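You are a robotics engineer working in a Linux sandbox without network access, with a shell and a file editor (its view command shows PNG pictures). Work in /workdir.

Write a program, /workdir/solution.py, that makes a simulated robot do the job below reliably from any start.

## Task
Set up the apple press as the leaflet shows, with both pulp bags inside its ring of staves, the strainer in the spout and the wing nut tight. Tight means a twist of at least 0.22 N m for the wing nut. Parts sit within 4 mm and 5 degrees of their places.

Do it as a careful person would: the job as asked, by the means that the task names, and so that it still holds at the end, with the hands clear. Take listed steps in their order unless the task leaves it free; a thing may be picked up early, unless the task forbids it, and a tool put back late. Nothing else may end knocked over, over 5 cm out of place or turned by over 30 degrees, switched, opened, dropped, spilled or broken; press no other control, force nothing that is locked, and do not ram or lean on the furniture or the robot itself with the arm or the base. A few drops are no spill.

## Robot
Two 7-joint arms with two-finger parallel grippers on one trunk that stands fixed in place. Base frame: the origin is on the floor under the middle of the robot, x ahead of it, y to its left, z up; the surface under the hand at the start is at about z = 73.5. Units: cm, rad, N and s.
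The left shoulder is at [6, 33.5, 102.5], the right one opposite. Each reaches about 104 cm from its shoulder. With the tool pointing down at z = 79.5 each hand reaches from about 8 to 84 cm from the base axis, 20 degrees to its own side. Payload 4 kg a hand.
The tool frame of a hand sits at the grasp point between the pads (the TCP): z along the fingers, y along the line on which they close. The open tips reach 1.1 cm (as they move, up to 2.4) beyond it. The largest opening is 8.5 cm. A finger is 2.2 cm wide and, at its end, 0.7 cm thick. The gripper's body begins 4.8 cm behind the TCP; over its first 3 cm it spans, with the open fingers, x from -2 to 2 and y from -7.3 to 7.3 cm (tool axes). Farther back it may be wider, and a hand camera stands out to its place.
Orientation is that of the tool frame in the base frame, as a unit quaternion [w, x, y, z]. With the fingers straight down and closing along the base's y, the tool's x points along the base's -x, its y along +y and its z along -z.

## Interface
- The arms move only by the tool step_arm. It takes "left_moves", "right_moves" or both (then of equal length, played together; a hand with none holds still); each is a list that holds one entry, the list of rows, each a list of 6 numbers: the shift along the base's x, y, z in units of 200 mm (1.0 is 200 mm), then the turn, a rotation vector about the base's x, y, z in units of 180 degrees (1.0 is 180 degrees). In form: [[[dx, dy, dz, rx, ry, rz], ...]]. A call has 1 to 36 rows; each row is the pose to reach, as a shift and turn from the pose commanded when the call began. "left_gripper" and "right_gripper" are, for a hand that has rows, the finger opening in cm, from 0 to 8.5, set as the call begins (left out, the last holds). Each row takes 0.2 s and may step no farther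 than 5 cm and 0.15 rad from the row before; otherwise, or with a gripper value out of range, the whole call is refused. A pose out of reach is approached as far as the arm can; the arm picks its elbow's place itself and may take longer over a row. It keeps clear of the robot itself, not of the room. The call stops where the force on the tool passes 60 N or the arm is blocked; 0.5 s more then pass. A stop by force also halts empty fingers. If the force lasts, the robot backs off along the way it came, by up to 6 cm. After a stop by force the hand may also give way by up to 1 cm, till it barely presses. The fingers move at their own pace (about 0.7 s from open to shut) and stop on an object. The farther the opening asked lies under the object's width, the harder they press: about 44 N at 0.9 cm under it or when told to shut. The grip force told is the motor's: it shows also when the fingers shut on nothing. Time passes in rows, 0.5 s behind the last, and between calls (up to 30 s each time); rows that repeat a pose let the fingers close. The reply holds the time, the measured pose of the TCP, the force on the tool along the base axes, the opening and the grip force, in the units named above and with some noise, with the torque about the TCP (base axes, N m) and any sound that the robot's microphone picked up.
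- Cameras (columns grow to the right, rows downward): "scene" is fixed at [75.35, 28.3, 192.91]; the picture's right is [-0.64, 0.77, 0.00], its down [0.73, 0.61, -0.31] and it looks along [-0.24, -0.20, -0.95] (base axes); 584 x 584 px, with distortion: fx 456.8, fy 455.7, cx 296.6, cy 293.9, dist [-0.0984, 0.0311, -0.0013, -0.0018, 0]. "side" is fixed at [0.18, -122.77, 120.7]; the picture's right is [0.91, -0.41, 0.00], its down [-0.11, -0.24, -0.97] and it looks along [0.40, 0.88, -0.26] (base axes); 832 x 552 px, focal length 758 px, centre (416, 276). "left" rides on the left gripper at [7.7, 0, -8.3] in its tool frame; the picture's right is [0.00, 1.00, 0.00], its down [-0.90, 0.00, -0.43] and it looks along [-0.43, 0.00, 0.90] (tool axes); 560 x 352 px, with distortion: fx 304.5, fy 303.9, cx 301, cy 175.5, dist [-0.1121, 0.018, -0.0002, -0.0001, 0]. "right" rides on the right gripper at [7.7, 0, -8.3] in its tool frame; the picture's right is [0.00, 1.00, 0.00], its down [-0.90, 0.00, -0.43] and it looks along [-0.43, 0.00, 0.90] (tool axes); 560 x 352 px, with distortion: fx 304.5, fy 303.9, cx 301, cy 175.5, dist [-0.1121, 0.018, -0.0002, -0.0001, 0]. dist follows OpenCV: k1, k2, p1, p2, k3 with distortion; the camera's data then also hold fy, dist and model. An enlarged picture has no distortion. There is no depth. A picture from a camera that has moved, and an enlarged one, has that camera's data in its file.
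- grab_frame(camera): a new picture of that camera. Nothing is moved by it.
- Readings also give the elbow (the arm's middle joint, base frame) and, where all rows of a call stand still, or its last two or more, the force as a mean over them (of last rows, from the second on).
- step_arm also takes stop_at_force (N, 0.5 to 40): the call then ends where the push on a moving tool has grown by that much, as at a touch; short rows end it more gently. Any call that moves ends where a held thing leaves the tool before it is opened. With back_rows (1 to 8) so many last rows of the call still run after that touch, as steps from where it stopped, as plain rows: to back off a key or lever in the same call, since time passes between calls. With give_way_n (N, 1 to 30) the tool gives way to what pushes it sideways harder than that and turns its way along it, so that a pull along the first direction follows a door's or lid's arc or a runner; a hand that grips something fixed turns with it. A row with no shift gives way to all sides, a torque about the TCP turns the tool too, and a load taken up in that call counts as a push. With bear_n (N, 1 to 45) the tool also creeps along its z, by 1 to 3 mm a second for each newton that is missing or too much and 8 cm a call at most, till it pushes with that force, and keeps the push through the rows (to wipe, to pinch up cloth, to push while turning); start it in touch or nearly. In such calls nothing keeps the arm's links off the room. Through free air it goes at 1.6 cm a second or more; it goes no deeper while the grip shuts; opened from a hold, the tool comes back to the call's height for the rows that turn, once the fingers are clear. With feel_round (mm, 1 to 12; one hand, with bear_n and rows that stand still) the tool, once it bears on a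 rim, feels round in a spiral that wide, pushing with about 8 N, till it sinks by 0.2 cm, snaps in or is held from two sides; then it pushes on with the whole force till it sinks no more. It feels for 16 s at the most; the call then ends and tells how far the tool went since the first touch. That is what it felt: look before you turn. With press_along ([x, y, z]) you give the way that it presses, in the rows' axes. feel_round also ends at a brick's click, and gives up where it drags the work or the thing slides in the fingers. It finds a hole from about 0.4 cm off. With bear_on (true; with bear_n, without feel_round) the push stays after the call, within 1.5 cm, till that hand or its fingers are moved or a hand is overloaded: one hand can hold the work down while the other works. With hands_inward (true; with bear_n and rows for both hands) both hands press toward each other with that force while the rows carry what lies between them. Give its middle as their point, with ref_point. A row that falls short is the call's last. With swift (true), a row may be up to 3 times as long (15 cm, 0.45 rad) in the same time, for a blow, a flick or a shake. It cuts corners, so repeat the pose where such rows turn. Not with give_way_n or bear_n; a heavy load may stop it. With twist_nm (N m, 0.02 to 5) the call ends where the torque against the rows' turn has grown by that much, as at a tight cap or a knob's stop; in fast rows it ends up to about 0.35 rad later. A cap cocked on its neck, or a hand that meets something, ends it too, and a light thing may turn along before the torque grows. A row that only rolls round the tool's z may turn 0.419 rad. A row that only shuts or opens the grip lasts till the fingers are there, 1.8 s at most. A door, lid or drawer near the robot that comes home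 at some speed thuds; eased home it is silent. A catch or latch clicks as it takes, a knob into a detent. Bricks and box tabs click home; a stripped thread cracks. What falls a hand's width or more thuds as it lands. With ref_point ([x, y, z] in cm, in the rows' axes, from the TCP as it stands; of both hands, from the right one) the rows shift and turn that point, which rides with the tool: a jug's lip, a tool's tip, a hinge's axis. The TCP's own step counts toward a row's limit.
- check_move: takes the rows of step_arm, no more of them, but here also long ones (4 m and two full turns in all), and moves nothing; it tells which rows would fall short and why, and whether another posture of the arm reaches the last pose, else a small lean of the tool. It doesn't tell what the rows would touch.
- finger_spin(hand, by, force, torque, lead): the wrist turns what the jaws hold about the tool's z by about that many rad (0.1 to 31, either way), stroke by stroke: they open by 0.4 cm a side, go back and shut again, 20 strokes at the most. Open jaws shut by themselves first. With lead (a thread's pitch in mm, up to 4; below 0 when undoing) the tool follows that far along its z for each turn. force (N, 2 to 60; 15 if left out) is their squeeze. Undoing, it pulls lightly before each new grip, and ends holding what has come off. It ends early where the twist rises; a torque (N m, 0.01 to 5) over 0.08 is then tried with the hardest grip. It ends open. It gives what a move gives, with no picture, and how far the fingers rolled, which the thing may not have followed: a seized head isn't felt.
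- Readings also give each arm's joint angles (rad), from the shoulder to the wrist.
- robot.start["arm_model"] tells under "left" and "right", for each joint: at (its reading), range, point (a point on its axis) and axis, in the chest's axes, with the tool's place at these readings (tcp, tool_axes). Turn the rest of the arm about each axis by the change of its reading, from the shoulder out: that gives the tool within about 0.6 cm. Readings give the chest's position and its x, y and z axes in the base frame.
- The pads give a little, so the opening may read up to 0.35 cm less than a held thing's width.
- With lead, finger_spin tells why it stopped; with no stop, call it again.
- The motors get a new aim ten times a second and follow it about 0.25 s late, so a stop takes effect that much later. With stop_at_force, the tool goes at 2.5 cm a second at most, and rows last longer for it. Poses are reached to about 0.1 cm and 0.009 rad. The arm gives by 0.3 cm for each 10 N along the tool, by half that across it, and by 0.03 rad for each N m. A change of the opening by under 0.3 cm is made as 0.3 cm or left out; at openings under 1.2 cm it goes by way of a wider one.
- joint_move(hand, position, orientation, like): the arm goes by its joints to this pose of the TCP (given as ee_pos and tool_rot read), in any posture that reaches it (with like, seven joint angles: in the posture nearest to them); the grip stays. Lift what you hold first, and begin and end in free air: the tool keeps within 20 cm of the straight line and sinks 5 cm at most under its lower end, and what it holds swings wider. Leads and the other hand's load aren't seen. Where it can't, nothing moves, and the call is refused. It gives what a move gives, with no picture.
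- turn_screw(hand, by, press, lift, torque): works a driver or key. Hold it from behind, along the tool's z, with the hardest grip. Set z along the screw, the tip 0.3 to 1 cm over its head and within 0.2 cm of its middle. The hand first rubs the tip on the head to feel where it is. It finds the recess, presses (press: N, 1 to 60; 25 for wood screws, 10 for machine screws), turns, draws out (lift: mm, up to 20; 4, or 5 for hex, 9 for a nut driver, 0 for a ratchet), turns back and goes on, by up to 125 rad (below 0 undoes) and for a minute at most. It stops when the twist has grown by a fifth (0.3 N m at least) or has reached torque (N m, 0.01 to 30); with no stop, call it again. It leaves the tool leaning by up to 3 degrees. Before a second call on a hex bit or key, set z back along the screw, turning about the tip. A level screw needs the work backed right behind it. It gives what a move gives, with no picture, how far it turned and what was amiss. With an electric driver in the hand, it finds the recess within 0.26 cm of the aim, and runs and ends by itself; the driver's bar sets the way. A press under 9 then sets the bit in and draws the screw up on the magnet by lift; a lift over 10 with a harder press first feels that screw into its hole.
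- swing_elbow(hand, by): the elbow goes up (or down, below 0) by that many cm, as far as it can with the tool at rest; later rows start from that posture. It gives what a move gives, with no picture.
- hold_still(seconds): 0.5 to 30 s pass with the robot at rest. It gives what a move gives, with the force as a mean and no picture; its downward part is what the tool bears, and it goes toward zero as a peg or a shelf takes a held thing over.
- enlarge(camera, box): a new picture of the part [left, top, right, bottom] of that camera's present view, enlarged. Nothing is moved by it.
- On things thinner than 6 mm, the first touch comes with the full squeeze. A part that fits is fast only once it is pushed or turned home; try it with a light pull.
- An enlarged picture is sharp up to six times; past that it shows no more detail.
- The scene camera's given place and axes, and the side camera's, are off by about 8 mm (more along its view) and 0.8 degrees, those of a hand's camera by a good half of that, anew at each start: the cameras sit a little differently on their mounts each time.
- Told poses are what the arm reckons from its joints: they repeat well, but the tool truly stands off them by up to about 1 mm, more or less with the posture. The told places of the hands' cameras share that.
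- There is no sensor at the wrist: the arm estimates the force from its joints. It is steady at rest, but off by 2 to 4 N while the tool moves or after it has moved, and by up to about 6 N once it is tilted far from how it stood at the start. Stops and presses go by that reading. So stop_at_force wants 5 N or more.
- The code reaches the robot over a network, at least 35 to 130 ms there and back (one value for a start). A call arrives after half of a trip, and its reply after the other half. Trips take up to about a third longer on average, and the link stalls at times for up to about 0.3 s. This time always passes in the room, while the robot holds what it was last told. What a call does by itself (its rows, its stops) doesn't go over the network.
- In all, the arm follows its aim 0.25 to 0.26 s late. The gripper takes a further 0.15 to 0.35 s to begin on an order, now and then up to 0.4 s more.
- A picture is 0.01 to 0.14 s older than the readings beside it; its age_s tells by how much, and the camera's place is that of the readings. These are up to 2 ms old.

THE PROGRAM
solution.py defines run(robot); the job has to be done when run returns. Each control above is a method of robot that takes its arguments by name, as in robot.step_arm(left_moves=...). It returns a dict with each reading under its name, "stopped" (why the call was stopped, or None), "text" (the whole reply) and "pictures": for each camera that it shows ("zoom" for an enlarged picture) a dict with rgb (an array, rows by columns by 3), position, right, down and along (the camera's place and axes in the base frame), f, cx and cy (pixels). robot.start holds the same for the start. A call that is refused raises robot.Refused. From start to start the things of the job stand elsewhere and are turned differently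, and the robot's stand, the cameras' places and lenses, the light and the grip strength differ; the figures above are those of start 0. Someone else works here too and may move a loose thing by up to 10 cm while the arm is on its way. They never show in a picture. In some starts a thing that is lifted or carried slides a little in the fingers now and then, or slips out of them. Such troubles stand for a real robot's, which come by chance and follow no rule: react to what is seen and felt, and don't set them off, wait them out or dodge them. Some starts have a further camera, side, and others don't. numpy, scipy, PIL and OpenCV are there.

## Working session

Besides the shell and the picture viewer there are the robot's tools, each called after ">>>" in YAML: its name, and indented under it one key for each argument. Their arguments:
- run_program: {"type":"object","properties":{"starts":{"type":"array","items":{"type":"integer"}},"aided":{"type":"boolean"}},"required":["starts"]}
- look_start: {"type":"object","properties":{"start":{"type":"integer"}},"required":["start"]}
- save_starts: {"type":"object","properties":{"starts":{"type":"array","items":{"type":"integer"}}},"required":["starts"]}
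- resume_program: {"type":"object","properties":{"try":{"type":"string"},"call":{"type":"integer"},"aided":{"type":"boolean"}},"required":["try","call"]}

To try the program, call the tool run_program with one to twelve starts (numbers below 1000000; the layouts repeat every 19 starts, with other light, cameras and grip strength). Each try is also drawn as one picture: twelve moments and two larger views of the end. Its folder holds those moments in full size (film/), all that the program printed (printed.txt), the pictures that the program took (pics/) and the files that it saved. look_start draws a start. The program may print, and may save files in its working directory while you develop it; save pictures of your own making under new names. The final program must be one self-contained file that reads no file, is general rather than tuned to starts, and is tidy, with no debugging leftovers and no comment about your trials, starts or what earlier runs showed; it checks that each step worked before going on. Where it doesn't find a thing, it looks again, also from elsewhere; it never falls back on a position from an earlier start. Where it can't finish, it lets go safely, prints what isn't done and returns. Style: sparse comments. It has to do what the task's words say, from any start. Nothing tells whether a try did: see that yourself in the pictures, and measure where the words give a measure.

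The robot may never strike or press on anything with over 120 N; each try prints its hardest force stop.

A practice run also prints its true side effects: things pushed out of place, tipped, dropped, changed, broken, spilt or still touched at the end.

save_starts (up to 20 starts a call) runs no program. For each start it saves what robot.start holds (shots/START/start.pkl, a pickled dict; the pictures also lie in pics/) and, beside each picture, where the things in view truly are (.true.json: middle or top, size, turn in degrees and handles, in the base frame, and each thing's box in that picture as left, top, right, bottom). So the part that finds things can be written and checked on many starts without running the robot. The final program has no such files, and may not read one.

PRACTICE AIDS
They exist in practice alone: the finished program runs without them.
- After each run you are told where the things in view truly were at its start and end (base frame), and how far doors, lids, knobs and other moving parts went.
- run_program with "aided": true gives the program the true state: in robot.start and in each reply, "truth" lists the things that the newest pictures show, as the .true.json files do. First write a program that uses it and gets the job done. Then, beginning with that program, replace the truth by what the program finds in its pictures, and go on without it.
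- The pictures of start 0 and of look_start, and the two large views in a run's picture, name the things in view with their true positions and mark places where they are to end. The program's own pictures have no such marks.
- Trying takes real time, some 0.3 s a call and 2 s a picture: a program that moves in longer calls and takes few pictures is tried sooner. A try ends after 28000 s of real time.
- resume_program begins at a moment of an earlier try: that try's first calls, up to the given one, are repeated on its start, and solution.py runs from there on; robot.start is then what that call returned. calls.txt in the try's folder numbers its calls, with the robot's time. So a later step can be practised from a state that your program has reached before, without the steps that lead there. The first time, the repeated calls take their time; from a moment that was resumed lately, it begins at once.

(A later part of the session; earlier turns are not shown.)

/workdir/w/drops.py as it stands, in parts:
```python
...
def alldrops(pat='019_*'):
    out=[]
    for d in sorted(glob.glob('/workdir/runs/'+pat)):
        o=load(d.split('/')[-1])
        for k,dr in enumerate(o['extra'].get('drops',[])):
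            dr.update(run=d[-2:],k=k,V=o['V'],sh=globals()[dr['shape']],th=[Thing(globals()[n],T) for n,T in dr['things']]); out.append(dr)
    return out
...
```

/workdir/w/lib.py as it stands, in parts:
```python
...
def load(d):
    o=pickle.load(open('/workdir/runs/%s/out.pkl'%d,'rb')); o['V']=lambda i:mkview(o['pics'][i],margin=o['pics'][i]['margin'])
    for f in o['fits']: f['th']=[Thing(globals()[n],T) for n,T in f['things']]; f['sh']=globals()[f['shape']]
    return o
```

```bash
cd /workdir && cat src/60_job.py; cat w/dbg.py; cat w/e9.py; cat w/e10.py; cat w/drops.py w/r1.py w/lib.py w/blob.py w/multi.py w/show.py
```

```text
# ---------------------------------------------------------------- the job

Step = collections.namedtuple("Step", "shape seats depth push")
STEPS = [Step(STRAINER, [flat(SLOT_X, 0, FLOOR, PI / 2)], 1.9, 13),
         Step(BAG, [flat(0, s * BAG_X, FLOOR, s * PI / 2) for s in (1, -1)], 2.2, 13),
         Step(STAVE, [flat(yaw=a) @ flat(RING_R, 0, FLOOR, PI / 2) for a in SOCKET_ANGLES], 2.2, 13),
         Step(HOOP, [flat(z=14.4, yaw=PI / 2)], 1.6, 13),
         Step(PLATE, [flat(z=11.0)], 8.7, 13),
         Step(BLOCK, [flat(z=14.4)], 5.3, 13),
         Step(WASHER, [flat(z=18.25)], 1.45, 10),
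         Step(NUT, [flat(z=19.38)], 0.5, 7)]
NUT_SEAT, KEY_GAP, TWIST = 18.33, 4.6, 0.45
NUDGES = [(0, 0), (0, 0), (0.25, 0), (-0.25, 0), (0, 0.2), (0, -0.2)]


class Job(Scene):
    def take(self, plan):
        arm, thing, grasp = plan.arm, plan.thing, plan.grasp
        thing.put(plan.start, thing.holder)
        arm.jaws(grasp.before)
        self.travel(arm, raised(thing.T @ grasp.tool, HOVER))
        if not self.confirm(thing, arm.view(apply(thing.T, thing.shape.cloud))):
            raise Astray(thing, "has been moved")
        tool = thing.T @ grasp.tool
        arm.move(raised(tool, HOVER - 1), tool, stop_at_force=9)
        if not arm.stopped:
            arm.settle(tool, 0.08)
            arm.jaws(max(0, grasp.width - 1.5))
        if abs(arm.gap - grasp.width) > min(0.35, 0.6 * grasp.width):
            arm.jaws(grasp.before)
            arm.move(raised(arm.aim, HOVER))
            raise Astray(thing, "was missed")
        centred = pos(inv(arm.T) @ tool) * [1, 0, 1]
        thing.holder, thing.local = arm, shifted(inv(grasp.tool), centred)
        arm.held, arm.held_gap = thing, arm.gap
        arm.move(raised(arm.aim, HOVER), step=1.2)

    def check_hold(self, arm, view, least):
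        """Takes note where the held part has slid by more than least between the pads."""
        thing, R, others = arm.held, arm.T[:3, :3], self.others(arm.held)
        pads = apply(arm.T, [0, 0, reach(arm.gap) - 0.8])
        poses = [shifted(turned(thing.T, a * R[:, 1], pads), R @ [x, 0, z]) for a in rad(np.arange(-20, 21, 1.0))
                 for x in np.arange(-0.6, 0.61, 0.15) for z in np.arange(-0.6, 1.6, 0.15)]
        T = best_pose([view], thing.shape, thing.T, poses, others, 0.15)
        freedom = np.array([np.r_[R[:, 0], 0, 0, 0], np.r_[R[:, 2], 0, 0, 0], np.r_[0, 0, 0, R[:, 1]]])
        slid, stayed = [fit([view], thing.shape, start, others, SPANS[2:], freedom, pads) for start in (T, thing.T)]
        self.judge_hold(arm, view, slid, stayed, least)

    def judge_hold(self, arm, view, slid, stayed, least):
        thing, others = arm.held, self.others(arm.held)
        before = view.support(thing.shape, thing.T, others)
        T = max((stayed, slid), key=lambda T: view.support(thing.shape, T, others) + 0.1 * (T is stayed))
        if view.support(thing.shape, T, others) > max(SURE, before + least):
            thing.put(T, arm)

    def set_down(self, plan, depth, push, holder):
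        """Lowers the held part into its place by feel, and lets go."""
        arm, thing, grasp, goal = plan.arm, plan.thing, plan.grasp, plan.goal
        above = shaft(thing.shape, goal, self.others(thing))
        self.travel(arm, raised(goal, above) @ inv(thing.local))
        for attempt, nudge in enumerate(NUDGES):
            site = apply(goal, thing.shape.cloud * [1.5, 1.5, 0]) + depth * UP
            view = arm.view(np.vstack([apply(thing.T, thing.shape.cloud), site]))
            self.check_hold(arm, view, 0.0 if attempt else 0.2)
            aside = pos(fit([view], PAN, self.pan.T, self.others(self.pan), SPANS[3:], ON_TABLE[:2])) - pos(self.pan.T)
            aside = aside * (norm(aside) < 0.25 and thing.shape in (STRAINER, BAG, STAVE))
            tool = shifted(goal @ inv(thing.local), aside + rot_z(yaw_of(arm.T)) @ [*nudge, 0])
            arm.move(raised(tool, above), raised(tool, depth + 0.6), stop_at_force=9)
            if not arm.stopped:
                arm.settle(raised(tool, depth + 0.6))
                arm.move(raised(tool, -0.7), stop_at_force=push)
            short = thing.T[2, 3] - goal[2, 3]
            self.note(arm, thing, short, aside)
            if short < min(0.6, 0.45 * depth) or (attempt > 0 and short < depth - 0.9):
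                break
            arm.move(raised(arm.aim, above - short), step=1.2)
        else:
            raise Trouble("the %s does not go into its place" % thing.shape.name)
        arm.let_go(holder).put(goal, holder)
        arm.jaws(grasp.after)
        arm.move(raised(arm.aim, HOVER), step=1.2)
        if not (self.confirm(thing, arm.view(apply(thing.T, thing.shape.cloud))) or self.inspect(thing)):
            raise Astray(thing, "did not stay in its place")

    def strain(self, point):
        return min(norm((point - arm.shoulder)[:2]) for arm in self.arms)

    def plan(self, shape, seat):
        """The best way to bring a loose part of this shape to a seat; each rack gives its farthest stave first."""
        turns = PLATE.turns() if shape is NUT else shape.turns()
        goals = [self.pan.T @ seat @ turn for turn in turns]
        arms = {arm: 0.3 * (arm in self.parked) for arm in self.arms}
        plans = {}
        for thing in sorted(self.every(shape), key=lambda t: -self.strain(t.middle)):
            source = thing.holder or thing
            if source is not self.pan and not plans.get(source):
                plans[source] = plan_move(arms, thing, goals, self.others(thing))
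        if not any(plans.values()):
            raise Trouble("no way to bring the %s to its place" % shape.name)
        return min(filter(None, plans.values()), key=lambda p: p.cost)

    def fill(self, step, seat):
        for _ in range(6):
            try:
                plan = self.plan(step.shape, seat)
                self.take(plan)
                self.set_down(plan, step.depth, step.push, self.pan)
                return
            except Astray as trouble:
                self.recover(trouble)
        raise Trouble("the %s kept getting away" % step.shape.name)

    def recover(self, trouble):
        thing = trouble.thing
        self.locate(thing.holder if thing.holder not in (None, self.pan) else thing)

    def key(self, arm, lean, yaw, height):
        """The hand over the spindle with its open finger tips at a height."""
        tips = pos(self.pan.T) + height * UP
        T = pose(tips + reach(KEY_GAP) * UP, hand_rot(yaw))
        return turned(T, lean * unit(np.cross(UP, arm.shoulder - tips)), tips + 0.7 * UP)

    def best_key(self):
        """The arm, lean and middle heading at which the wrist turns most freely over the spindle."""
        options = []
        for arm, lean, yaw in itertools.product(self.arms, rad([0, 4, 8, 12]), rad(np.arange(0, 360, 10))):
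            q, cost = arm.solve(self.key(arm, lean, yaw, SPINDLE_TOP + 4.5))
            if q is not None:
                options.append((cost + 6 * lean + abs(q[6]) + 0.3 * (arm in self.parked), arm, lean, yaw))
        return min(options, key=lambda o: o[0])[1:]

    def tighten(self):
        """Runs the wing nut down with a finger behind each wing, half a turn a stroke."""
        nut = self.every(NUT)[0]
        arm, lean, heading = self.best_key()
        end, height = heading - rad(95), SPINDLE_TOP - 0.32
        key = functools.partial(self.key, arm, lean)

        def roll(start, stop, level, step):
            return [key(yaw, level) for yaw in np.linspace(start, stop, int(abs(stop - start) / step) + 2)[1:]]

        def twist_at(yaw):
            arm.play([key(yaw, height + 1.4)] * 4)
            return -arm.torque @ arm.T[:3, 2]

        arm.jaws(KEY_GAP)
        self.travel(arm, key(heading, height + 4.4))
        for _ in range(24):
            height = self.watch_nut(nut, arm)
            start = end + rad(50) + (yaw_of(nut.T) - rad(32) - end - rad(50)) % PI
            arm.move(key(heading, height + 4.4))
            arm.play(roll(heading, start, height + 4.4, 0.35))
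            arm.move(key(start, height + 1.4), stop_at_force=8)
            heading = start
            if not arm.stopped:
                arm.play(roll(start, end, height + 1.4, 0.25) + [key(end, height + 1.4)], twist_nm=0.3)
                heading = end + wrap(-difference(key(end, 0), arm.T)[1] @ arm.T[:3, 2] - 2) + 2
                nut.put(flat(*pos(nut.T), min(heading + rad(55), start + rad(32))), self.pan)
            tight = False
            if arm.stopped and heading != start:
                arm.move(key(heading + rad(14), height + 1.4))
                free = np.mean([twist_at(heading + rad(a)) for a in (11, 9)])
                for heading in heading + rad(np.arange(6, -30, -1.5)):
                    tight = twist_at(heading) - free > TWIST
                    if tight:
                        break
                nut.put(flat(*pos(nut.T), heading + rad(57)), self.pan)
            heading += rad(12)
            for _ in range(2):
                arm.move(key(heading, height + 1.4), key(heading, height + 4.4))
                if not arm.stopped:
                    break
            if tight:
                if self.watch_nut(nut, arm) > NUT_SEAT + 0.5:
                    raise Trouble("the wing nut binds before it is down")
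                return
        raise Trouble("the wing nut does not get tight")

    def watch_nut(self, nut, arm):
        """The nut's height on the spindle from a picture; its turn is noted too."""
        view, others = arm.view(apply(nut.T, NUT.cloud * [1, 4, 1])), self.others(nut)
        T = flat(*pos(self.pan.T)[:2], nut.T[2, 3], yaw_of(nut.T))
        T = best_pose([view], NUT, T, [T @ flat(z=z, yaw=a) for a in rad(np.arange(-30, 31, 1.5)) for z in (-0.3, -0.1, 0.1)], others, 0.2)
        T = fit([view], NUT, T, others, freedom=np.eye(6)[[2, 5]])
        if view.support(NUT, fit([view], NUT, T, others), others) < SURE:
            raise Astray(nut, "has left the spindle")
        nut.put(T, self.pan)
        return float(np.clip(T[2, 3] - TABLE, NUT_SEAT, SPINDLE_TOP))

    def assemble(self):
        for step in STEPS:
            for seat in sorted(step.seats, key=lambda seat: -self.strain(pos(self.pan.T @ seat))):
                self.fill(step, seat)
        self.tighten()

import pickle, time as _time
np.set_printoptions(precision=2,suppress=True,linewidth=170)
LOG=open('log.txt','w'); PICS=[]; NCALL=[0]
def log(*a): print('[%d]'%NCALL[0],*a,file=LOG,flush=True)
def fmt(T):
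    return '(%.2f %.2f %.2f y%.1f t%.1f)'%(*pos(T),np.degrees(yaw_of(T)),np.degrees(np.arccos(min(1,abs(T[2,2])))))
class Tap:
    def __init__(s,r): s.r=r; s.start=r.start; s.Refused=r.Refused
    def __getattr__(s,n):
        def call(**k):
            NCALL[0]+=1
            try: out=getattr(s.r,n)(**k)
            except Exception as e:
                log(n,'REFUSED',e); raise
            if n not in('enlarge','grab_frame'):
                side=k.get('hand') or ('left' if 'left_moves' in k else 'right')
                extra=[l for l in out['text'].split('\n') if l and not l.startswith(('left_','right_','chest','time_s','left joints','right joints'))]
                o={a:(round(b,2) if isinstance(b,float) else b) for a,b in k.items() if a not in('hand','position','orientation','like') and 'moves' not in a}
                log(' ',n[:4],side[0],len(k[side+'_moves'][0]) if side+'_moves' in k else '',o or '','t%.0f'%out['time_s'],np.array(out[side+'_ee_pos']),'g',out[side+'_finger_gap'],'F',np.round(out[side+'_force'],1),'M',np.array(out[side+'_torque']),out['stopped'] or '',extra or '')
            return out
        return call
_vinit=View.__init__
def _init(self,picture,tcp,gap,error,margin):
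    _vinit(self,picture,tcp,gap,error,margin); self.id=len(PICS); p=dict(picture); p['rgb']=cv2.imencode('.jpg',np.ascontiguousarray(p['rgb']),[1,97])[1]; p.update(tp=np.array(tcp),gap=gap,err=error.copy(),margin=margin,call=NCALL[0]); PICS.append(p)
View.__init__=_init
FITS=[]
_fit=fit
def nameof(sh): return [n for n,v in globals().items() if v is sh][0]
def fit(views,shape,T,things=(),*a,**k):
    T1=_fit(views,shape,T,things,*a,**k); sup=views[0].support(shape,T1,things)
    d=difference(T,T1); log('fit',shape.name,'pics',[v.id for v in views],fmt(T1),'moved',d[0],np.degrees(d[1]),'sup %.2f'%sup)
    FITS.append(dict(pics=[v.id for v in views],shape=nameof(shape),T0=T,T=T1,share=sup,things=[(nameof(t.shape),t.T) for t in things],uv=[v.project(v.edges(shape,T1,things)[:,:3]) for v in views]))
    return T1
_search=search
def search(views,shape,*a,**k):
    r=_search(views,shape,*a,**k); log('search',shape.name,[v.id for v in views][:2],[('%.2f'%s,fmt(T)) for s,T in r]); return r
EXTRA={}
def dump(): pickle.dump(dict(pics=PICS,fits=FITS,extra=EXTRA),open('out.pkl','wb'))
SIDE={}
def side(robot,name,P,half=8,cam='side'):
    try: c=SIDE.get(cam) or robot.start['pictures'].get(cam) or robot.grab_frame(camera=cam)['pictures'][cam]; SIDE[cam]=c
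    except Exception: return
    d=np.array(P)-c['position']; z=d@c['along']; u=c['cx']+c['f']*(d@c['right'])/z; v=c['cy']+c['f']*(d@c['down'])/z; h=half*c['f']/z
    H,W=c['rgb'].shape[:2]; w=h*W/H
    u=np.clip(u,w,W-w); v=np.clip(v,h,H-h)
    p=robot.enlarge(camera=cam,box=[float(u-w),float(v-h),float(u+w),float(v+h)])['pictures']['zoom']; cv2.imwrite('side_'+name+'.png',p['rgb'][:,:,::-1])
def state(j):
    names={v:n for n,v in globals().items() if isinstance(v,Shape)}
    idx=lambda h: None if h is None else h.side if isinstance(h,Arm) else j.things.index(h)
    return dict(things=[(names[t.shape],t.local,idx(t.holder)) for t in j.things],err={a.side:a.cam_error for a in j.arms},parked=[a.side for a in j.parked],
        model=j.robot.start['arm_model'],lens={a.side:{k:a.lens[k] for k in('f','cx','cy')} for a in j.arms})
def mark(j,name):
    EXTRA.setdefault('marks',{})[name]=(NCALL[0],state(j)); log('MARK',name)
def restore(robot,blob):
    import base64
    n,st=pickle.loads(base64.b64decode(blob)); NCALL[0]=n
    tap=Tap(robot); tap.start=dict(robot.start); tap.start['arm_model']=st['model']
    tap.start['pictures']={s:dict(l,rgb=np.zeros((352,560,3))) for s,l in st['lens'].items()}
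    if 'left_ee_pos' not in tap.start: tap.start.update({k:v for k,v in robot.hold_still(seconds=.5).items() if k!='pictures'}); NCALL[0]+=1
    j=Job(tap); arms={a.side:a for a in j.arms}
    j.things=[Thing(globals()[nm],loc) for nm,loc,h in st['things']]
    for t,(nm,loc,h) in zip(j.things,st['things']):
        t.holder=None if h is None else arms[h] if isinstance(h,str) else j.things[h]
        if isinstance(h,str): arms[h].held=t
    for s,a in arms.items(): a.cam_error=st['err'][s]; a.calibrated=True
    j.parked={arms[s] for s in st['parked']}; j.pan=j.things[0]
    return j

def note(self,arm,thing,short,aside):
    log('PLACED',thing.shape.name,'short %.2f'%short,'aside',aside)
Job.note=note
_judge=Job.judge_hold
def judge(self,arm,view,slid,stayed,least):
    t=arm.held; L=t.local.copy(); o=self.others(t); sup=[view.support(t.shape,T,o) for T in (t.T,stayed,slid)]
    def rel(T): d=difference(L,inv(arm.T)@T); return '(x%.2f z%.2f p%.1f)'%(d[0][0],d[0][2],np.degrees(d[1][1]))
    _judge(self,arm,view,slid,stayed,least)
    log('HOLD',t.shape.name,'pic',view.id,np.array(sup),rel(stayed),rel(slid),'ADOPTED' if not np.allclose(L,t.local) else '')
Job.judge_hold=judge
_take=Job.take
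def take(self,p):
    log('PLAN',p.thing.shape.name,p.arm.side,'%.1f'%p.cost,fmt(p.start@p.grasp.tool),fmt(p.goal@p.grasp.tool)); _take(self,p)
Job.take=take
import traceback
class Skip(Exception): pass
_recover=Job.recover
def recover(self,tr):
    t=tr.thing; log('ASTRAY',tr,fmt(t.T)); print('[%d]'%NCALL[0],tr); mark(self,'astray%d'%NCALL[0])
    if 'slipped' in str(tr) or 'stay' in str(tr):
        self.things.remove(t); P=np.r_[t.middle[:2],TABLE+3]
        arm=self.overlook(P,42); arm.view(); vs=list(self.viewpoints(arm,P,38,(25,35)))
        for c,T in vs[:1]+vs[-1:]: self.travel(arm,T); arm.view()
        log('DROP PICS',len(PICS)-3)
        if t.shape is STAVE or t.shape is STRAINER or 'stay' in str(tr): raise Skip
        self.things.append(t)
    _recover(self,tr)
Job.recover=recover
def run(robot):
    j=Job(Tap(robot)); t0=_time.process_time()
    try:
        j.take_stock(); mark(j,'stock')
        for step in STEPS:
            for seat in sorted(step.seats,key=lambda seat:-j.strain(pos(j.pan.T@seat))):
                try: j.fill(step,seat)
                except Skip: pass
                mark(j,'%s%d'%(step.shape.name[:4],NCALL[0]))
        j.tighten(); log('TIGHT'); print('done')
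        for a in j.arms: j.park(a)
        side(j.robot,'end',pos(j.pan.T)+11*UP,12)
    except Exception as e:
        log('FAILED',traceback.format_exc()); print('FAILED',repr(e)[:150])
    finally: log('cpu',_time.process_time()-t0); dump()
import traceback
TRUTH=[None]
_ga=Tap.__getattr__
def ga(s,n):
    f=_ga(s,n)
    def call(**k):
        out=f(**k)
        if out.get('truth'): TRUTH[0]=out['truth']
        return out
    return call
Tap.__getattr__=ga
def run(robot):
    j=Job(Tap(robot)); t0=_time.process_time(); drops=EXTRA['drops']=[]
    rng=np.random.default_rng(int(abs(robot.start['left_ee_pos'][0]*1000+robot.start['right_ee_pos'][1]*100)))
    try:
        j.take_stock(); mark(j,'stock')
        steps={s.shape:s for s in STEPS}
        # (shape, drop?)
        seq=[(STRAINER,1),(BAG,1),(BAG,rng.random()<.5),(STAVE,1),(STAVE,0),(STAVE,1),(STAVE,0),(STAVE,0),(STAVE,1),(STAVE,1),(WASHER,1),(BLOCK,1),(NUT,1),(HOOP,1),(PLATE,1)]
        used={}
        for shape,drop in seq:
            step=steps[shape]; seats=sorted(step.seats,key=lambda seat:-j.strain(pos(j.pan.T@seat))); seat=seats[used.get(shape,0)%len(seats)]
            t=None; natural=False
            try:
                p=j.plan(shape,seat); t=p.thing; a=p.arm; start=t.T.copy(); home=t.holder,t.local.copy()
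                j.take(p)
                if not drop:
                    j.set_down(p,step.depth,step.push,j.pan); used[shape]=used.get(shape,0)+1; continue
                up,down,q=j.route(a,raised(p.goal,shaft(shape,p.goal,j.others(t)))@inv(t.local))
                if rng.random()<.5 and len(up)>1:
                    path=between(up,2.,.1); f=rng.random(); kind='up'
                else:
                    if len(up)>1: a.move(*up[1:])
                    path=between(list(a.arc(a.T,a.q,down[0],q)),3.,.12); f=rng.random()**1.5; kind='swing'
                k=int(f*(len(path)-1))
                for i in range(0,k,30): a.play(path[i:min(i+30,k)])
                a.held=None; a.play(path[k:k+3],grip=min(8.5,a.gap+1.)); a.held=t; a.let_go()
            except Astray as e:
                log('NATURAL',e); natural=True; kind='natural'
                if 'slipped' not in str(e):
                    try: j.recover(e)
                    except Trouble: j.things.remove(t)
                    continue
            except Trouble as e:
                log('TROUBLE',e)
                if any(a.held for a in j.arms): raise
                continue
            last=t.T.copy(); j.things.remove(t); P=np.r_[t.middle[:2],TABLE+3]
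            vs=j.look_round(P)
            drops.append(dict(shape=nameof(shape),kind=kind,last=last,start=start,pics=[v.id for v in vs],things=[(nameof(o.shape),o.T) for o in j.things],truth=TRUTH[0],call=NCALL[0]))
            log('DROP',shape.name,kind,fmt(start),fmt(last),[v.id for v in vs]); mark(j,'drop%d'%len(drops))
        print('done')
    except Exception as e:
        log('FAILED',traceback.format_exc()); print('FAILED',repr(e)[:150])
    finally: log('cpu',_time.process_time()-t0); dump()
from lib import *
import sys
def alldrops(pat='019_*'):
    out=[]
    for d in sorted(glob.glob('/workdir/runs/'+pat)):
        o=load(d.split('/')[-1])
        for k,dr in enumerate(o['extra'].get('drops',[])):
            dr.update(run=d[-2:],k=k,V=o['V'],sh=globals()[dr['shape']],th=[Thing(globals()[n],T) for n,T in dr['things']]); out.append(dr)
    return out
def crop(v,P,im=None,h=120):
    im=v.rgb[:,:,::-1] if im is None else im
    u=v.project(np.array(P)); im=cv2.copyMakeBorder(im,h*2,h*2,h*2,h*2,0); x,y=np.clip(u,-h,[560+h,352+h]).astype(int)+2*h
    return im[y-h:y+h,x-h:x+h].copy()
if __name__=='__main__':
    ims=[]
    for dr in sorted(alldrops(),key=lambda d:d["shape"]):
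        if dr['shape'] in sys.argv[1:]:
            v=dr['V'](dr['pics'][0]); im=crop(v,np.r_[apply(dr['last'],dr['sh'].middle)[:2],76.5])
            cv2.putText(im,'%s.%d %s h%.0f'%(dr['run'],dr['k'],dr['kind'][:3],dr['last'][2,3]-dr['start'][2,3]),(3,14),0,.5,(0,255,255),1); ims.append(im)
    sheet([cv2.resize(i,(192,192),interpolation=cv2.INTER_AREA) for i in ims],10)
from lib import *
def job(run,markname=None):
    o=pickle.load(open('/workdir/runs/%s/out.pkl'%run,'rb')); m=o['extra']['marks']; n,st=m[markname or list(m)[-1]]
    class R: start=dict(pickle.load(open('/workdir/shots/0/start.pkl','rb')),arm_model=st['model'])
    j=Job(R); j.things=[Thing(globals()[nm],loc) for nm,loc,h in st['things']]
    for t,(nm,loc,h) in zip(j.things,st['things']): t.holder=None if h is None else j.things[h]
    j.pan=j.things[0]; j.parked={a for a in j.arms if a.side in st['parked']}
    return j
if __name__=='__main__':
  for run,k in (('018_start0',7),('018_start29',7),('018_start26',2)):
    j=job(run); step=STEPS[k]; seat=sorted(step.seats,key=lambda seat:-j.strain(pos(j.pan.T@seat)))[0]
    p=j.plan(step.shape,seat); a=p.arm; a.gap=p.grasp.width; p.thing.put(p.start,None); a.T=a.aim=raised(p.start@p.grasp.tool,5); a.q=a.solve(a.T)[0]; a.held=p.thing; p.thing.holder=a; p.thing.local=inv(p.grasp.tool)
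    up,down,q1=j.route(a,raised(p.goal,shaft(step.shape,p.goal,j.others(p.thing)))@p.grasp.tool); q0=a.solve(up[-1])[0]
    P=np.array([pos(a.forward(q0+t*(q1-q0))) for t in np.linspace(0,1,21)]); u=unit(P[-1]-P[0]); D=P-P[0]; dev=np.linalg.norm(D-np.clip(D@u,0,norm(D[-1]))[:,None]*u,axis=1)
    print(run,a.side,q0,q1,P[0],P[-1],'dev',dev.max().round(1),'sink',(min(P[0,2],P[-1,2])-P[:,2].min()).round(1),a.solve(down[0])[1],a.low,a.high)
import glob,pickle,time
for _f in sorted(glob.glob('/workdir/src/*.py')): exec(compile(open(_f).read(),_f,'exec'))
np.set_printoptions(precision=3,suppress=True,linewidth=170)
def mkview(p,err=np.eye(4),gap=8.5,margin=.6): return View(p if p['rgb'].ndim==3 else dict(p,rgb=cv2.imdecode(p['rgb'],1)),p['tp'],p.get('gap',gap),p.get('err',err),margin)
def draw(v,items,k=1,im=None):
    if im is None:
        im=v.rgb[:,:,::-1].copy(); im[v.blocked>0]=im[v.blocked>0]*.6+np.array([80,0,0])
        im=cv2.resize(im,None,fx=k,fy=k,interpolation=cv2.INTER_CUBIC)
    for sh,T in items:
        P=v.edges(sh,T)[:,:3] if (sh.solids or len(sh.creases)) else apply(T,sh.cloud)
        for p in (v.project(P)+.5)*k-.5: cv2.circle(im,(int(p[0]*16),int(p[1]*16)),14,(0,255,0),-1,cv2.LINE_AA,4)
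    return im
def sheet(ims,n,out='/workdir/w/a.png'):
    h=max(i.shape[0] for i in ims); w=max(i.shape[1] for i in ims)
    T=np.zeros((h*((len(ims)+n-1)//n),w*n,3),np.uint8)
    for k,i in enumerate(ims): T[k//n*h:k//n*h+i.shape[0],k%n*w:k%n*w+i.shape[1]]=i
    cv2.imwrite(out,T)
def fmt(T): return '(%.2f %.2f %.2f %.1f)'%(*pos(T),np.degrees(yaw_of(T)))
import os
if os.path.exists('/workdir/w/a.png'): os.remove('/workdir/w/a.png')
def load(d):
    o=pickle.load(open('/workdir/runs/%s/out.pkl'%d,'rb')); o['V']=lambda i:mkview(o['pics'][i],margin=o['pics'][i]['margin'])
    for f in o['fits']: f['th']=[Thing(globals()[n],T) for n,T in f['things']]; f['sh']=globals()[f['shape']]
    return o
import pickle,sys,base64
d,name=sys.argv[1:3]
o=pickle.load(open('/workdir/runs/%s/out.pkl'%d,'rb')); m=o['extra']['marks']
n,st=m[name]
if len(sys.argv)>3: st['things'][0]=m[sys.argv[3]][1]['things'][0]
print('BLOB=%r'%base64.b64encode(pickle.dumps((n,st))).decode()); print('call',n,file=sys.stderr)
import sys
from lib import *
ims=[]
for a in sys.argv[1:]:
    d,idx=a.split(':'); o=pickle.load(open(glob.glob('/workdir/runs/%s*/out.pkl'%d)[0] if '_' in d else d,'rb'))
    for i in map(int,idx.split(',')):
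        p=o['pics'][i]; v=mkview(p,margin=p['margin']); im=v.rgb[:,:,::-1].copy()
        for k,f in enumerate([f for f in o['fits'] if i in f['pics']][-3:]):
            for u in f['uv'][f['pics'].index(i)]: cv2.circle(im,(int(u[0]*16),int(u[1]*16)),12,[(0,255,0),(255,255,0),(255,0,255)][k],-1,cv2.LINE_AA,4)
        cv2.putText(im,'%s %d c%d'%(d,i,p['call']),(3,14),0,.5,(0,255,255),1); ims.append(im)
sheet(ims,3 if len(ims)!=4 else 2)
import pickle,sys,cv2,numpy as np
from lib import *
d=sys.argv[1]; o=pickle.load(open('/workdir/runs/%s/out.pkl'%d,'rb')); ims=[]
for a in sys.argv[2:]:
    if not a.isdigit():
        for f in sorted(glob.glob('/workdir/runs/%s/%s*.png'%(d,a))): im=cv2.resize(cv2.imread(f),(560,350)); cv2.putText(im,f.split('/')[-1],(3,14),0,.5,(0,255,255),1); ims.append(im)
        continue
    i=int(a); p=o['pics'][i]; v=mkview(p,margin=p['margin']); im=v.rgb[:,:,::-1].copy()
    for k,f in enumerate([f for f in o['fits'] if i in f['pics']][-3:]):
        for u in f['uv'][f['pics'].index(i)]: cv2.circle(im,(int(u[0]*16),int(u[1]*16)),12,[(0,255,0),(255,255,0),(255,0,255)][k],-1,cv2.LINE_AA,4)
    cv2.putText(im,'%d c%d'%(i,p['call']),(3,14),0,.5,(0,255,255),1); ims.append(im)
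sheet(ims,3 if len(ims)!=4 else 2)
```

```bash
cd /workdir && ls runs | tr '\n' ' '; ls runs/018_start20; ls w; cat shots/0/*scene*.true.json 2>/dev/null | head -c 2500; ls shots/0 shots/0/pics
```

```text
002_start0 003_start0 004_start0 005_start0 006_start19 006_start20 006_start21 006_start22 006_start24 006_start25 006_start26 006_start28 006_start30 006_start32 006_start34 006_start35 007_start0 008_start0 009_start0 010_start0 011_start0 012_start0 013_start0 014_start0 015_start0 016_start0 017_start0 018_start0 018_start20 018_start21 018_start22 018_start23 018_start24 018_start25 018_start26 018_start27 018_start28 018_start29 018_start30 019_start38 019_start39 019_start40 019_start41 019_start42 019_start43 019_start44 019_start45 019_start46 019_start47 019_start48 019_start49 calls.txt
film
film.png
log.txt
out.pkl
pics
printed.txt
side_end.png
solution.py
a.png
b.png
b.py
b2.py
b3.py
base0.py
base1.py
blob.py
bp.py
cal.pkl
cal0.pkl
dbg.py
drops.py
drv.py
e1.py
e10.py
e2.py
e3.py
e4.py
e5.py
e6.py
e7.py
e8.py
e9.py
g1.py
g2.py
g3.py
g4.py
g5.py
g6.py
k.py
lib.py
m0.png
m1.png
m2.png
mm.py
mont.py
multi.py
p1.py
p2.py
r1.py
s1.py
s2.py
s3.py
show.py
t1.py
t2.py
t3.py
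t4.py
t5.py
t6.py
t7.py
t8.py
t9.py
vis0.py
shots/0:
pics
start.pkl

shots/0/pics:
000_left.json
000_left.png
000_left.true.json
000_right.json
000_right.png
000_right.true.json
000_scene.json
000_scene.png
000_scene.true.json
000_side.json
000_side.png
000_side.true.json
```

View /workdir/start0/pics/000_scene.png

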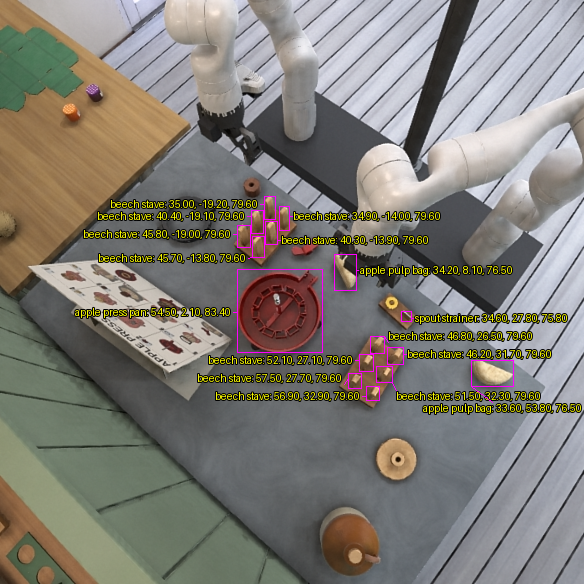

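```bash
cd /workdir && cat runs/018_start20/printed.txt; grep -n "PLAN\|PLACED\|HOLD\|MARK" runs/018_start20/log.txt | head -60; python - <<'E'
import json
d=json.load(open('shots/0/pics/000_scene.true.json'))
print(json.dumps(d)[:1500])
E
```

```text
done
89:[65] MARK stock
90:[65] PLAN strainer left 0.7 (36.93 34.24 78.90 y-78.2 t0.0) (44.78 8.06 83.50 y91.0 t0.0)
104:[77] HOLD strainer pic 29 [0.86 0.86 0.37] (x-0.21 z0.24 p-1.2) (x-0.89 z1.49 p-12.9) 
108:[79] PLACED strainer short 1.83 aside [0.02 0.06 0.  ]
112:[81] HOLD strainer pic 30 [0.8  0.8  0.86] (x-0.24 z0.27 p-3.0) (x-0.56 z0.92 p-4.3) ADOPTED
119:[86] PLACED strainer short 0.14 aside [0.02 0.08 0.  ]
123:[89] MARK stra89
124:[89] PLAN pulp bag left 4.9 (75.34 33.38 79.88 y-36.2 t12.0) (59.42 5.53 84.88 y-179.0 t12.0)
138:[101] HOLD pulp bag pic 33 [0.93 0.96 0.86] (x-0.55 z-0.20 p-9.1) (x-0.37 z-0.31 p-7.0) 
142:[103] PLACED pulp bag short 0.01 aside [0.01 0.13 0.  ]
146:[106] MARK pulp106
147:[106] PLAN pulp bag left 2.6 (71.73 44.44 79.88 y8.5 t12.0) (54.13 11.03 84.88 y1.0 t12.0)
161:[118] HOLD pulp bag pic 36 [0.91 0.89 0.81] (x-0.14 z-0.08 p-2.6) (x-0.41 z-0.30 p-6.7) 
165:[120] PLACED pulp bag short 0.05 aside [0.01 0.12 0.  ]
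169:[123] MARK pulp123
170:[123] PLAN stave left 0.4 (59.80 35.24 85.87 y-10.2 t0.0) (62.60 6.83 90.27 y-104.0 t0.0)
184:[135] HOLD stave pic 39 [0.91 0.98 0.98] (x-0.08 z0.05 p-0.4) (x-0.08 z0.05 p-0.4) 
188:[137] PLACED stave short -0.01 aside [-0.    0.13  0.  ]
192:[140] MARK stav140
193:[140] PLAN stave left 0.4 (57.23 -9.52 85.85 y174.8 t10.0) (60.91 3.92 90.25 y-134.0 t10.0)
208:[153] HOLD stave pic 42 [0.87 0.88 0.88] (x-0.12 z0.07 p-0.5) (x-0.12 z0.07 p-0.5) 
212:[155] PLACED stave short 0.04 aside [-0.03  0.23  0.  ]
216:[158] MARK stav158
217:[158] PLAN stave left 0.4 (58.88 30.12 85.87 y-10.2 t0.0) (62.54 9.94 90.27 y-74.0 t0.0)
231:[170] HOLD stave pic 45 [0.86 0.83 0.83] (x-0.11 z0.08 p-0.4) (x-0.11 z0.08 p-0.4) 
235:[172] PLACED stave short -0.03 aside [-0.08  0.17  0.  ]
239:[175] MARK stav175
240:[175] PLAN stave left 0.4 (54.48 36.19 85.87 y-10.2 t0.0) (58.43 2.51 90.27 y-164.0 t0.0)
254:[187] HOLD stave pic 48 [0.84 0.9  0.9 ] (x-0.07 z0.01 p-0.3) (x-0.07 z0.01 p-0.3) 
258:[189] PLACED stave short -0.01 aside [0.07 0.19 0.  ]
262:[192] MARK stav192
263:[192] PLAN stave left 0.4 (53.56 31.08 85.87 y-10.2 t0.0) (60.94 12.60 90.27 y-44.0 t0.0)
277:[204] HOLD stave pic 51 [0.92 0.97 0.97] (x-0.13 z0.01 p-0.5) (x-0.13 z0.01 p-0.5) 
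281:[206] PLACED stave short -0.04 aside [-0.08  0.13  0.  ]
285:[209] MARK stav209
286:[209] PLAN stave left 0.4 (49.17 37.15 85.87 y-10.2 t0.0) (55.33 2.46 90.27 y-14.0 t0.0)
301:[222] HOLD stave pic 54 [0.74 0.86 0.86] (x-0.20 z0.07 p-0.5) (x-0.20 z0.07 p-0.5) 
305:[224] PLACED stave short -0.02 aside [0.04 0.09 0.  ]
309:[227] MARK stav227
310:[227] PLAN stave left 0.4 (48.25 32.03 85.87 y-10.2 t0.0) (58.22 14.10 90.27 y-14.0 t0.0)
324:[239] HOLD stave pic 57 [0.9  0.95 0.95] (x-0.11 z0.03 p-0.2) (x-0.11 z0.03 p-0.2) 
328:[241] PLACED stave short -0.04 aside [-0.03  0.11  0.  ]
332:[244] MARK stav244
333:[244] PLAN stave left 0.6 (56.76 -14.70 85.85 y-5.2 t10.0) (52.41 4.15 90.25 y-44.0 t10.0)
347:[256] HOLD stave pic 60 [0.88 0.94 0.94] (x-0.14 z0.00 p-0.4) (x-0.14 z0.00 p-0.4) 
351:[258] PLACED stave short -0.00 aside [0.06 0.08 0.  ]
355:[261] MARK stav261
356:[261] PLAN stave left 0.4 (52.13 -9.06 85.87 y-5.2 t0.0) (55.12 14.05 90.27 y16.0 t0.0)
370:[273] HOLD stave pic 63 [0.94 0.96 0.96] (x-0.06 z0.05 p-0.2) (x-0.06 z0.05 p-0.2) 
374:[275] PLACED stave short 0.01 aside [-0.02  0.07  0.  ]
378:[278] MARK stav278
379:[278] PLAN stave left 0.4 (51.65 -14.24 85.87 y-5.2 t0.0) (51.01 6.62 90.27 y-74.0 t0.0)
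393:[290] HOLD stave pic 66 [0.79 0.9  0.94] (x0.04 z-0.00 p0.6) (x-0.23 z0.11 p-0.4) 
397:[292] PLACED stave short 0.05 aside [0.01 0.06 0.  ]
401:[295] MARK stav295
402:[295] PLAN stave left 0.4 (46.75 -8.57 85.87 y-5.2 t0.0) (52.46 12.45 90.27 y46.0 t0.0)
416:[307] HOLD stave pic 69 [0.93 0.94 0.94] (x-0.09 z0.08 p-0.3) (x-0.09 z0.08 p-0.3) 
420:[309] PLACED stave short 0.01 aside [0.02 0.08 0.  ]
424:[312] MARK stav312
425:[312] PLAN stave left 0.4 (46.28 -13.75 85.87 y-5.2 t0.0) (50.95 9.73 90.27 y76.0 t0.0)
{"time_s": 0.0, "things": [{"name": "apple press pan", "centre": [54.5, 2.1, 83.4], "size": [21.0, 24.8, 19.7], "yaw": -90.0, "tilt": 0, "foot_top_z": [73.5, 93.2], "box": [237, 269, 322, 352]}, {"name": "beech stave", "centre": [46.2, 31.7, 79.6], "size": [2.2, 1.2, 11.0], "yaw": 6.0, "tilt": 0, "foot_top_z": [74.1, 85.1], "box": [387, 347, 403, 364]}, {"name": "beech stave", "centre": [51.5, 32.3, 79.6], "size": [2.2, 1.2, 11.0], "yaw": 6.0, "tilt": 0, "foot_top_z": [74.1, 85.1], "box": [376, 366, 392, 382]}, {"name": "beech stave", "centre": [56.9, 32.9, 79.6], "size": [2.2, 1.2, 11.0], "yaw": 6.0, "tilt": 0, "foot_top_z": [74.1, 85.1], "box": [366, 386, 379, 400]}, {"name": "beech stave", "centre": [46.8, 26.5, 79.6], "size": [2.2, 1.2, 11.0], "yaw": 6.0, "tilt": 0, "foot_top_z": [74.1, 85.1], "box": [370, 336, 384, 353]}, {"name": "beech stave", "centre": [52.1, 27.1, 79.6], "size": [2.2, 1.2, 11.0], "yaw": 6.0, "tilt": 0, "foot_top_z": [74.1, 85.1], "box": [359, 354, 373, 371]}, {"name": "beech stave", "centre": [57.5, 27.7, 79.6], "size": [2.2, 1.2, 11.0], "yaw": 6.0, "tilt": 0, "foot_top_z": [74.1, 85.1], "box": [348, 373, 361, 388]}, {"name": "beech stave", "centre": [34.9, -14.0, 79.6], "size": [2.2, 1.2, 11.0], "yaw": 1.0, "tilt": 0, "foot_top_z": [74.1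, 85.1], "box": [279, 206, 289, 230]}, {"name": "beech stave", "centre": [40.3, -13.9, 79.6], "size": [2.2, 1.2, 11.0], "yaw": 1.0, "tilt": 0, "foot_top_z": [74.1, 85.1], "box": [265, 221, 277, 244]}, {"name": "beech
```

View /workdir/runs/018_start20/side_end.png

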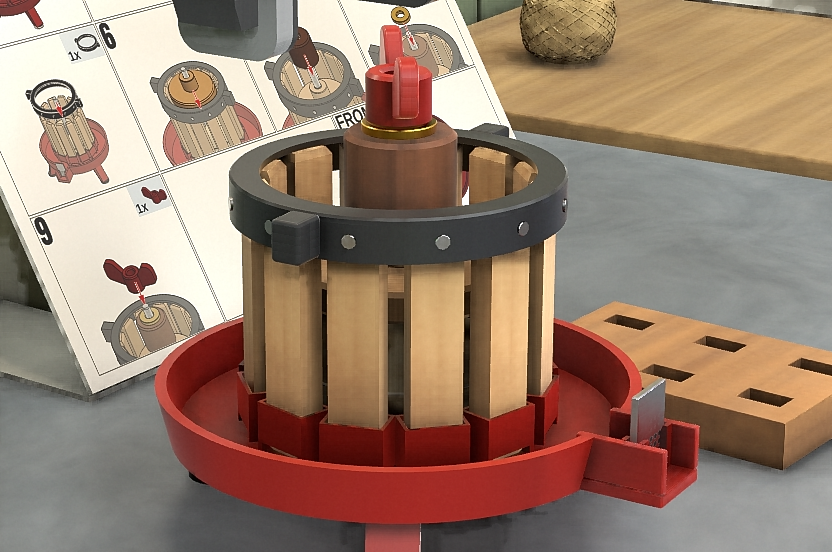

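```bash
cd /workdir/w && python drops.py STAVE && python - <<'E'
import sys; sys.path.insert(0,'/workdir/w')
from drops import *
import shutil
ds=alldrops()
import collections
print(collections.Counter(d['shape'] for d in ds))
print([t['name'] for t in ds[5]['truth']] if isinstance(ds[5]['truth'],list) else ds[5]['truth'].keys())
E
python drops.py STAVE
```

```text
Counter({'STAVE': 41, 'BAG': 14, 'WASHER': 11, 'PLATE': 11, 'BLOCK': 10, 'STRAINER': 9, 'NUT': 9, 'HOOP': 9})
['apple press pan', 'beech stave', 'beech stave', 'beech stave', 'beech stave', 'beech stave', 'beech stave', 'beech stave', 'beech stave', 'beech stave', 'beech stave', 'beech stave', 'beech stave', 'apple pulp bag', 'apple pulp bag', 'spout strainer']
```

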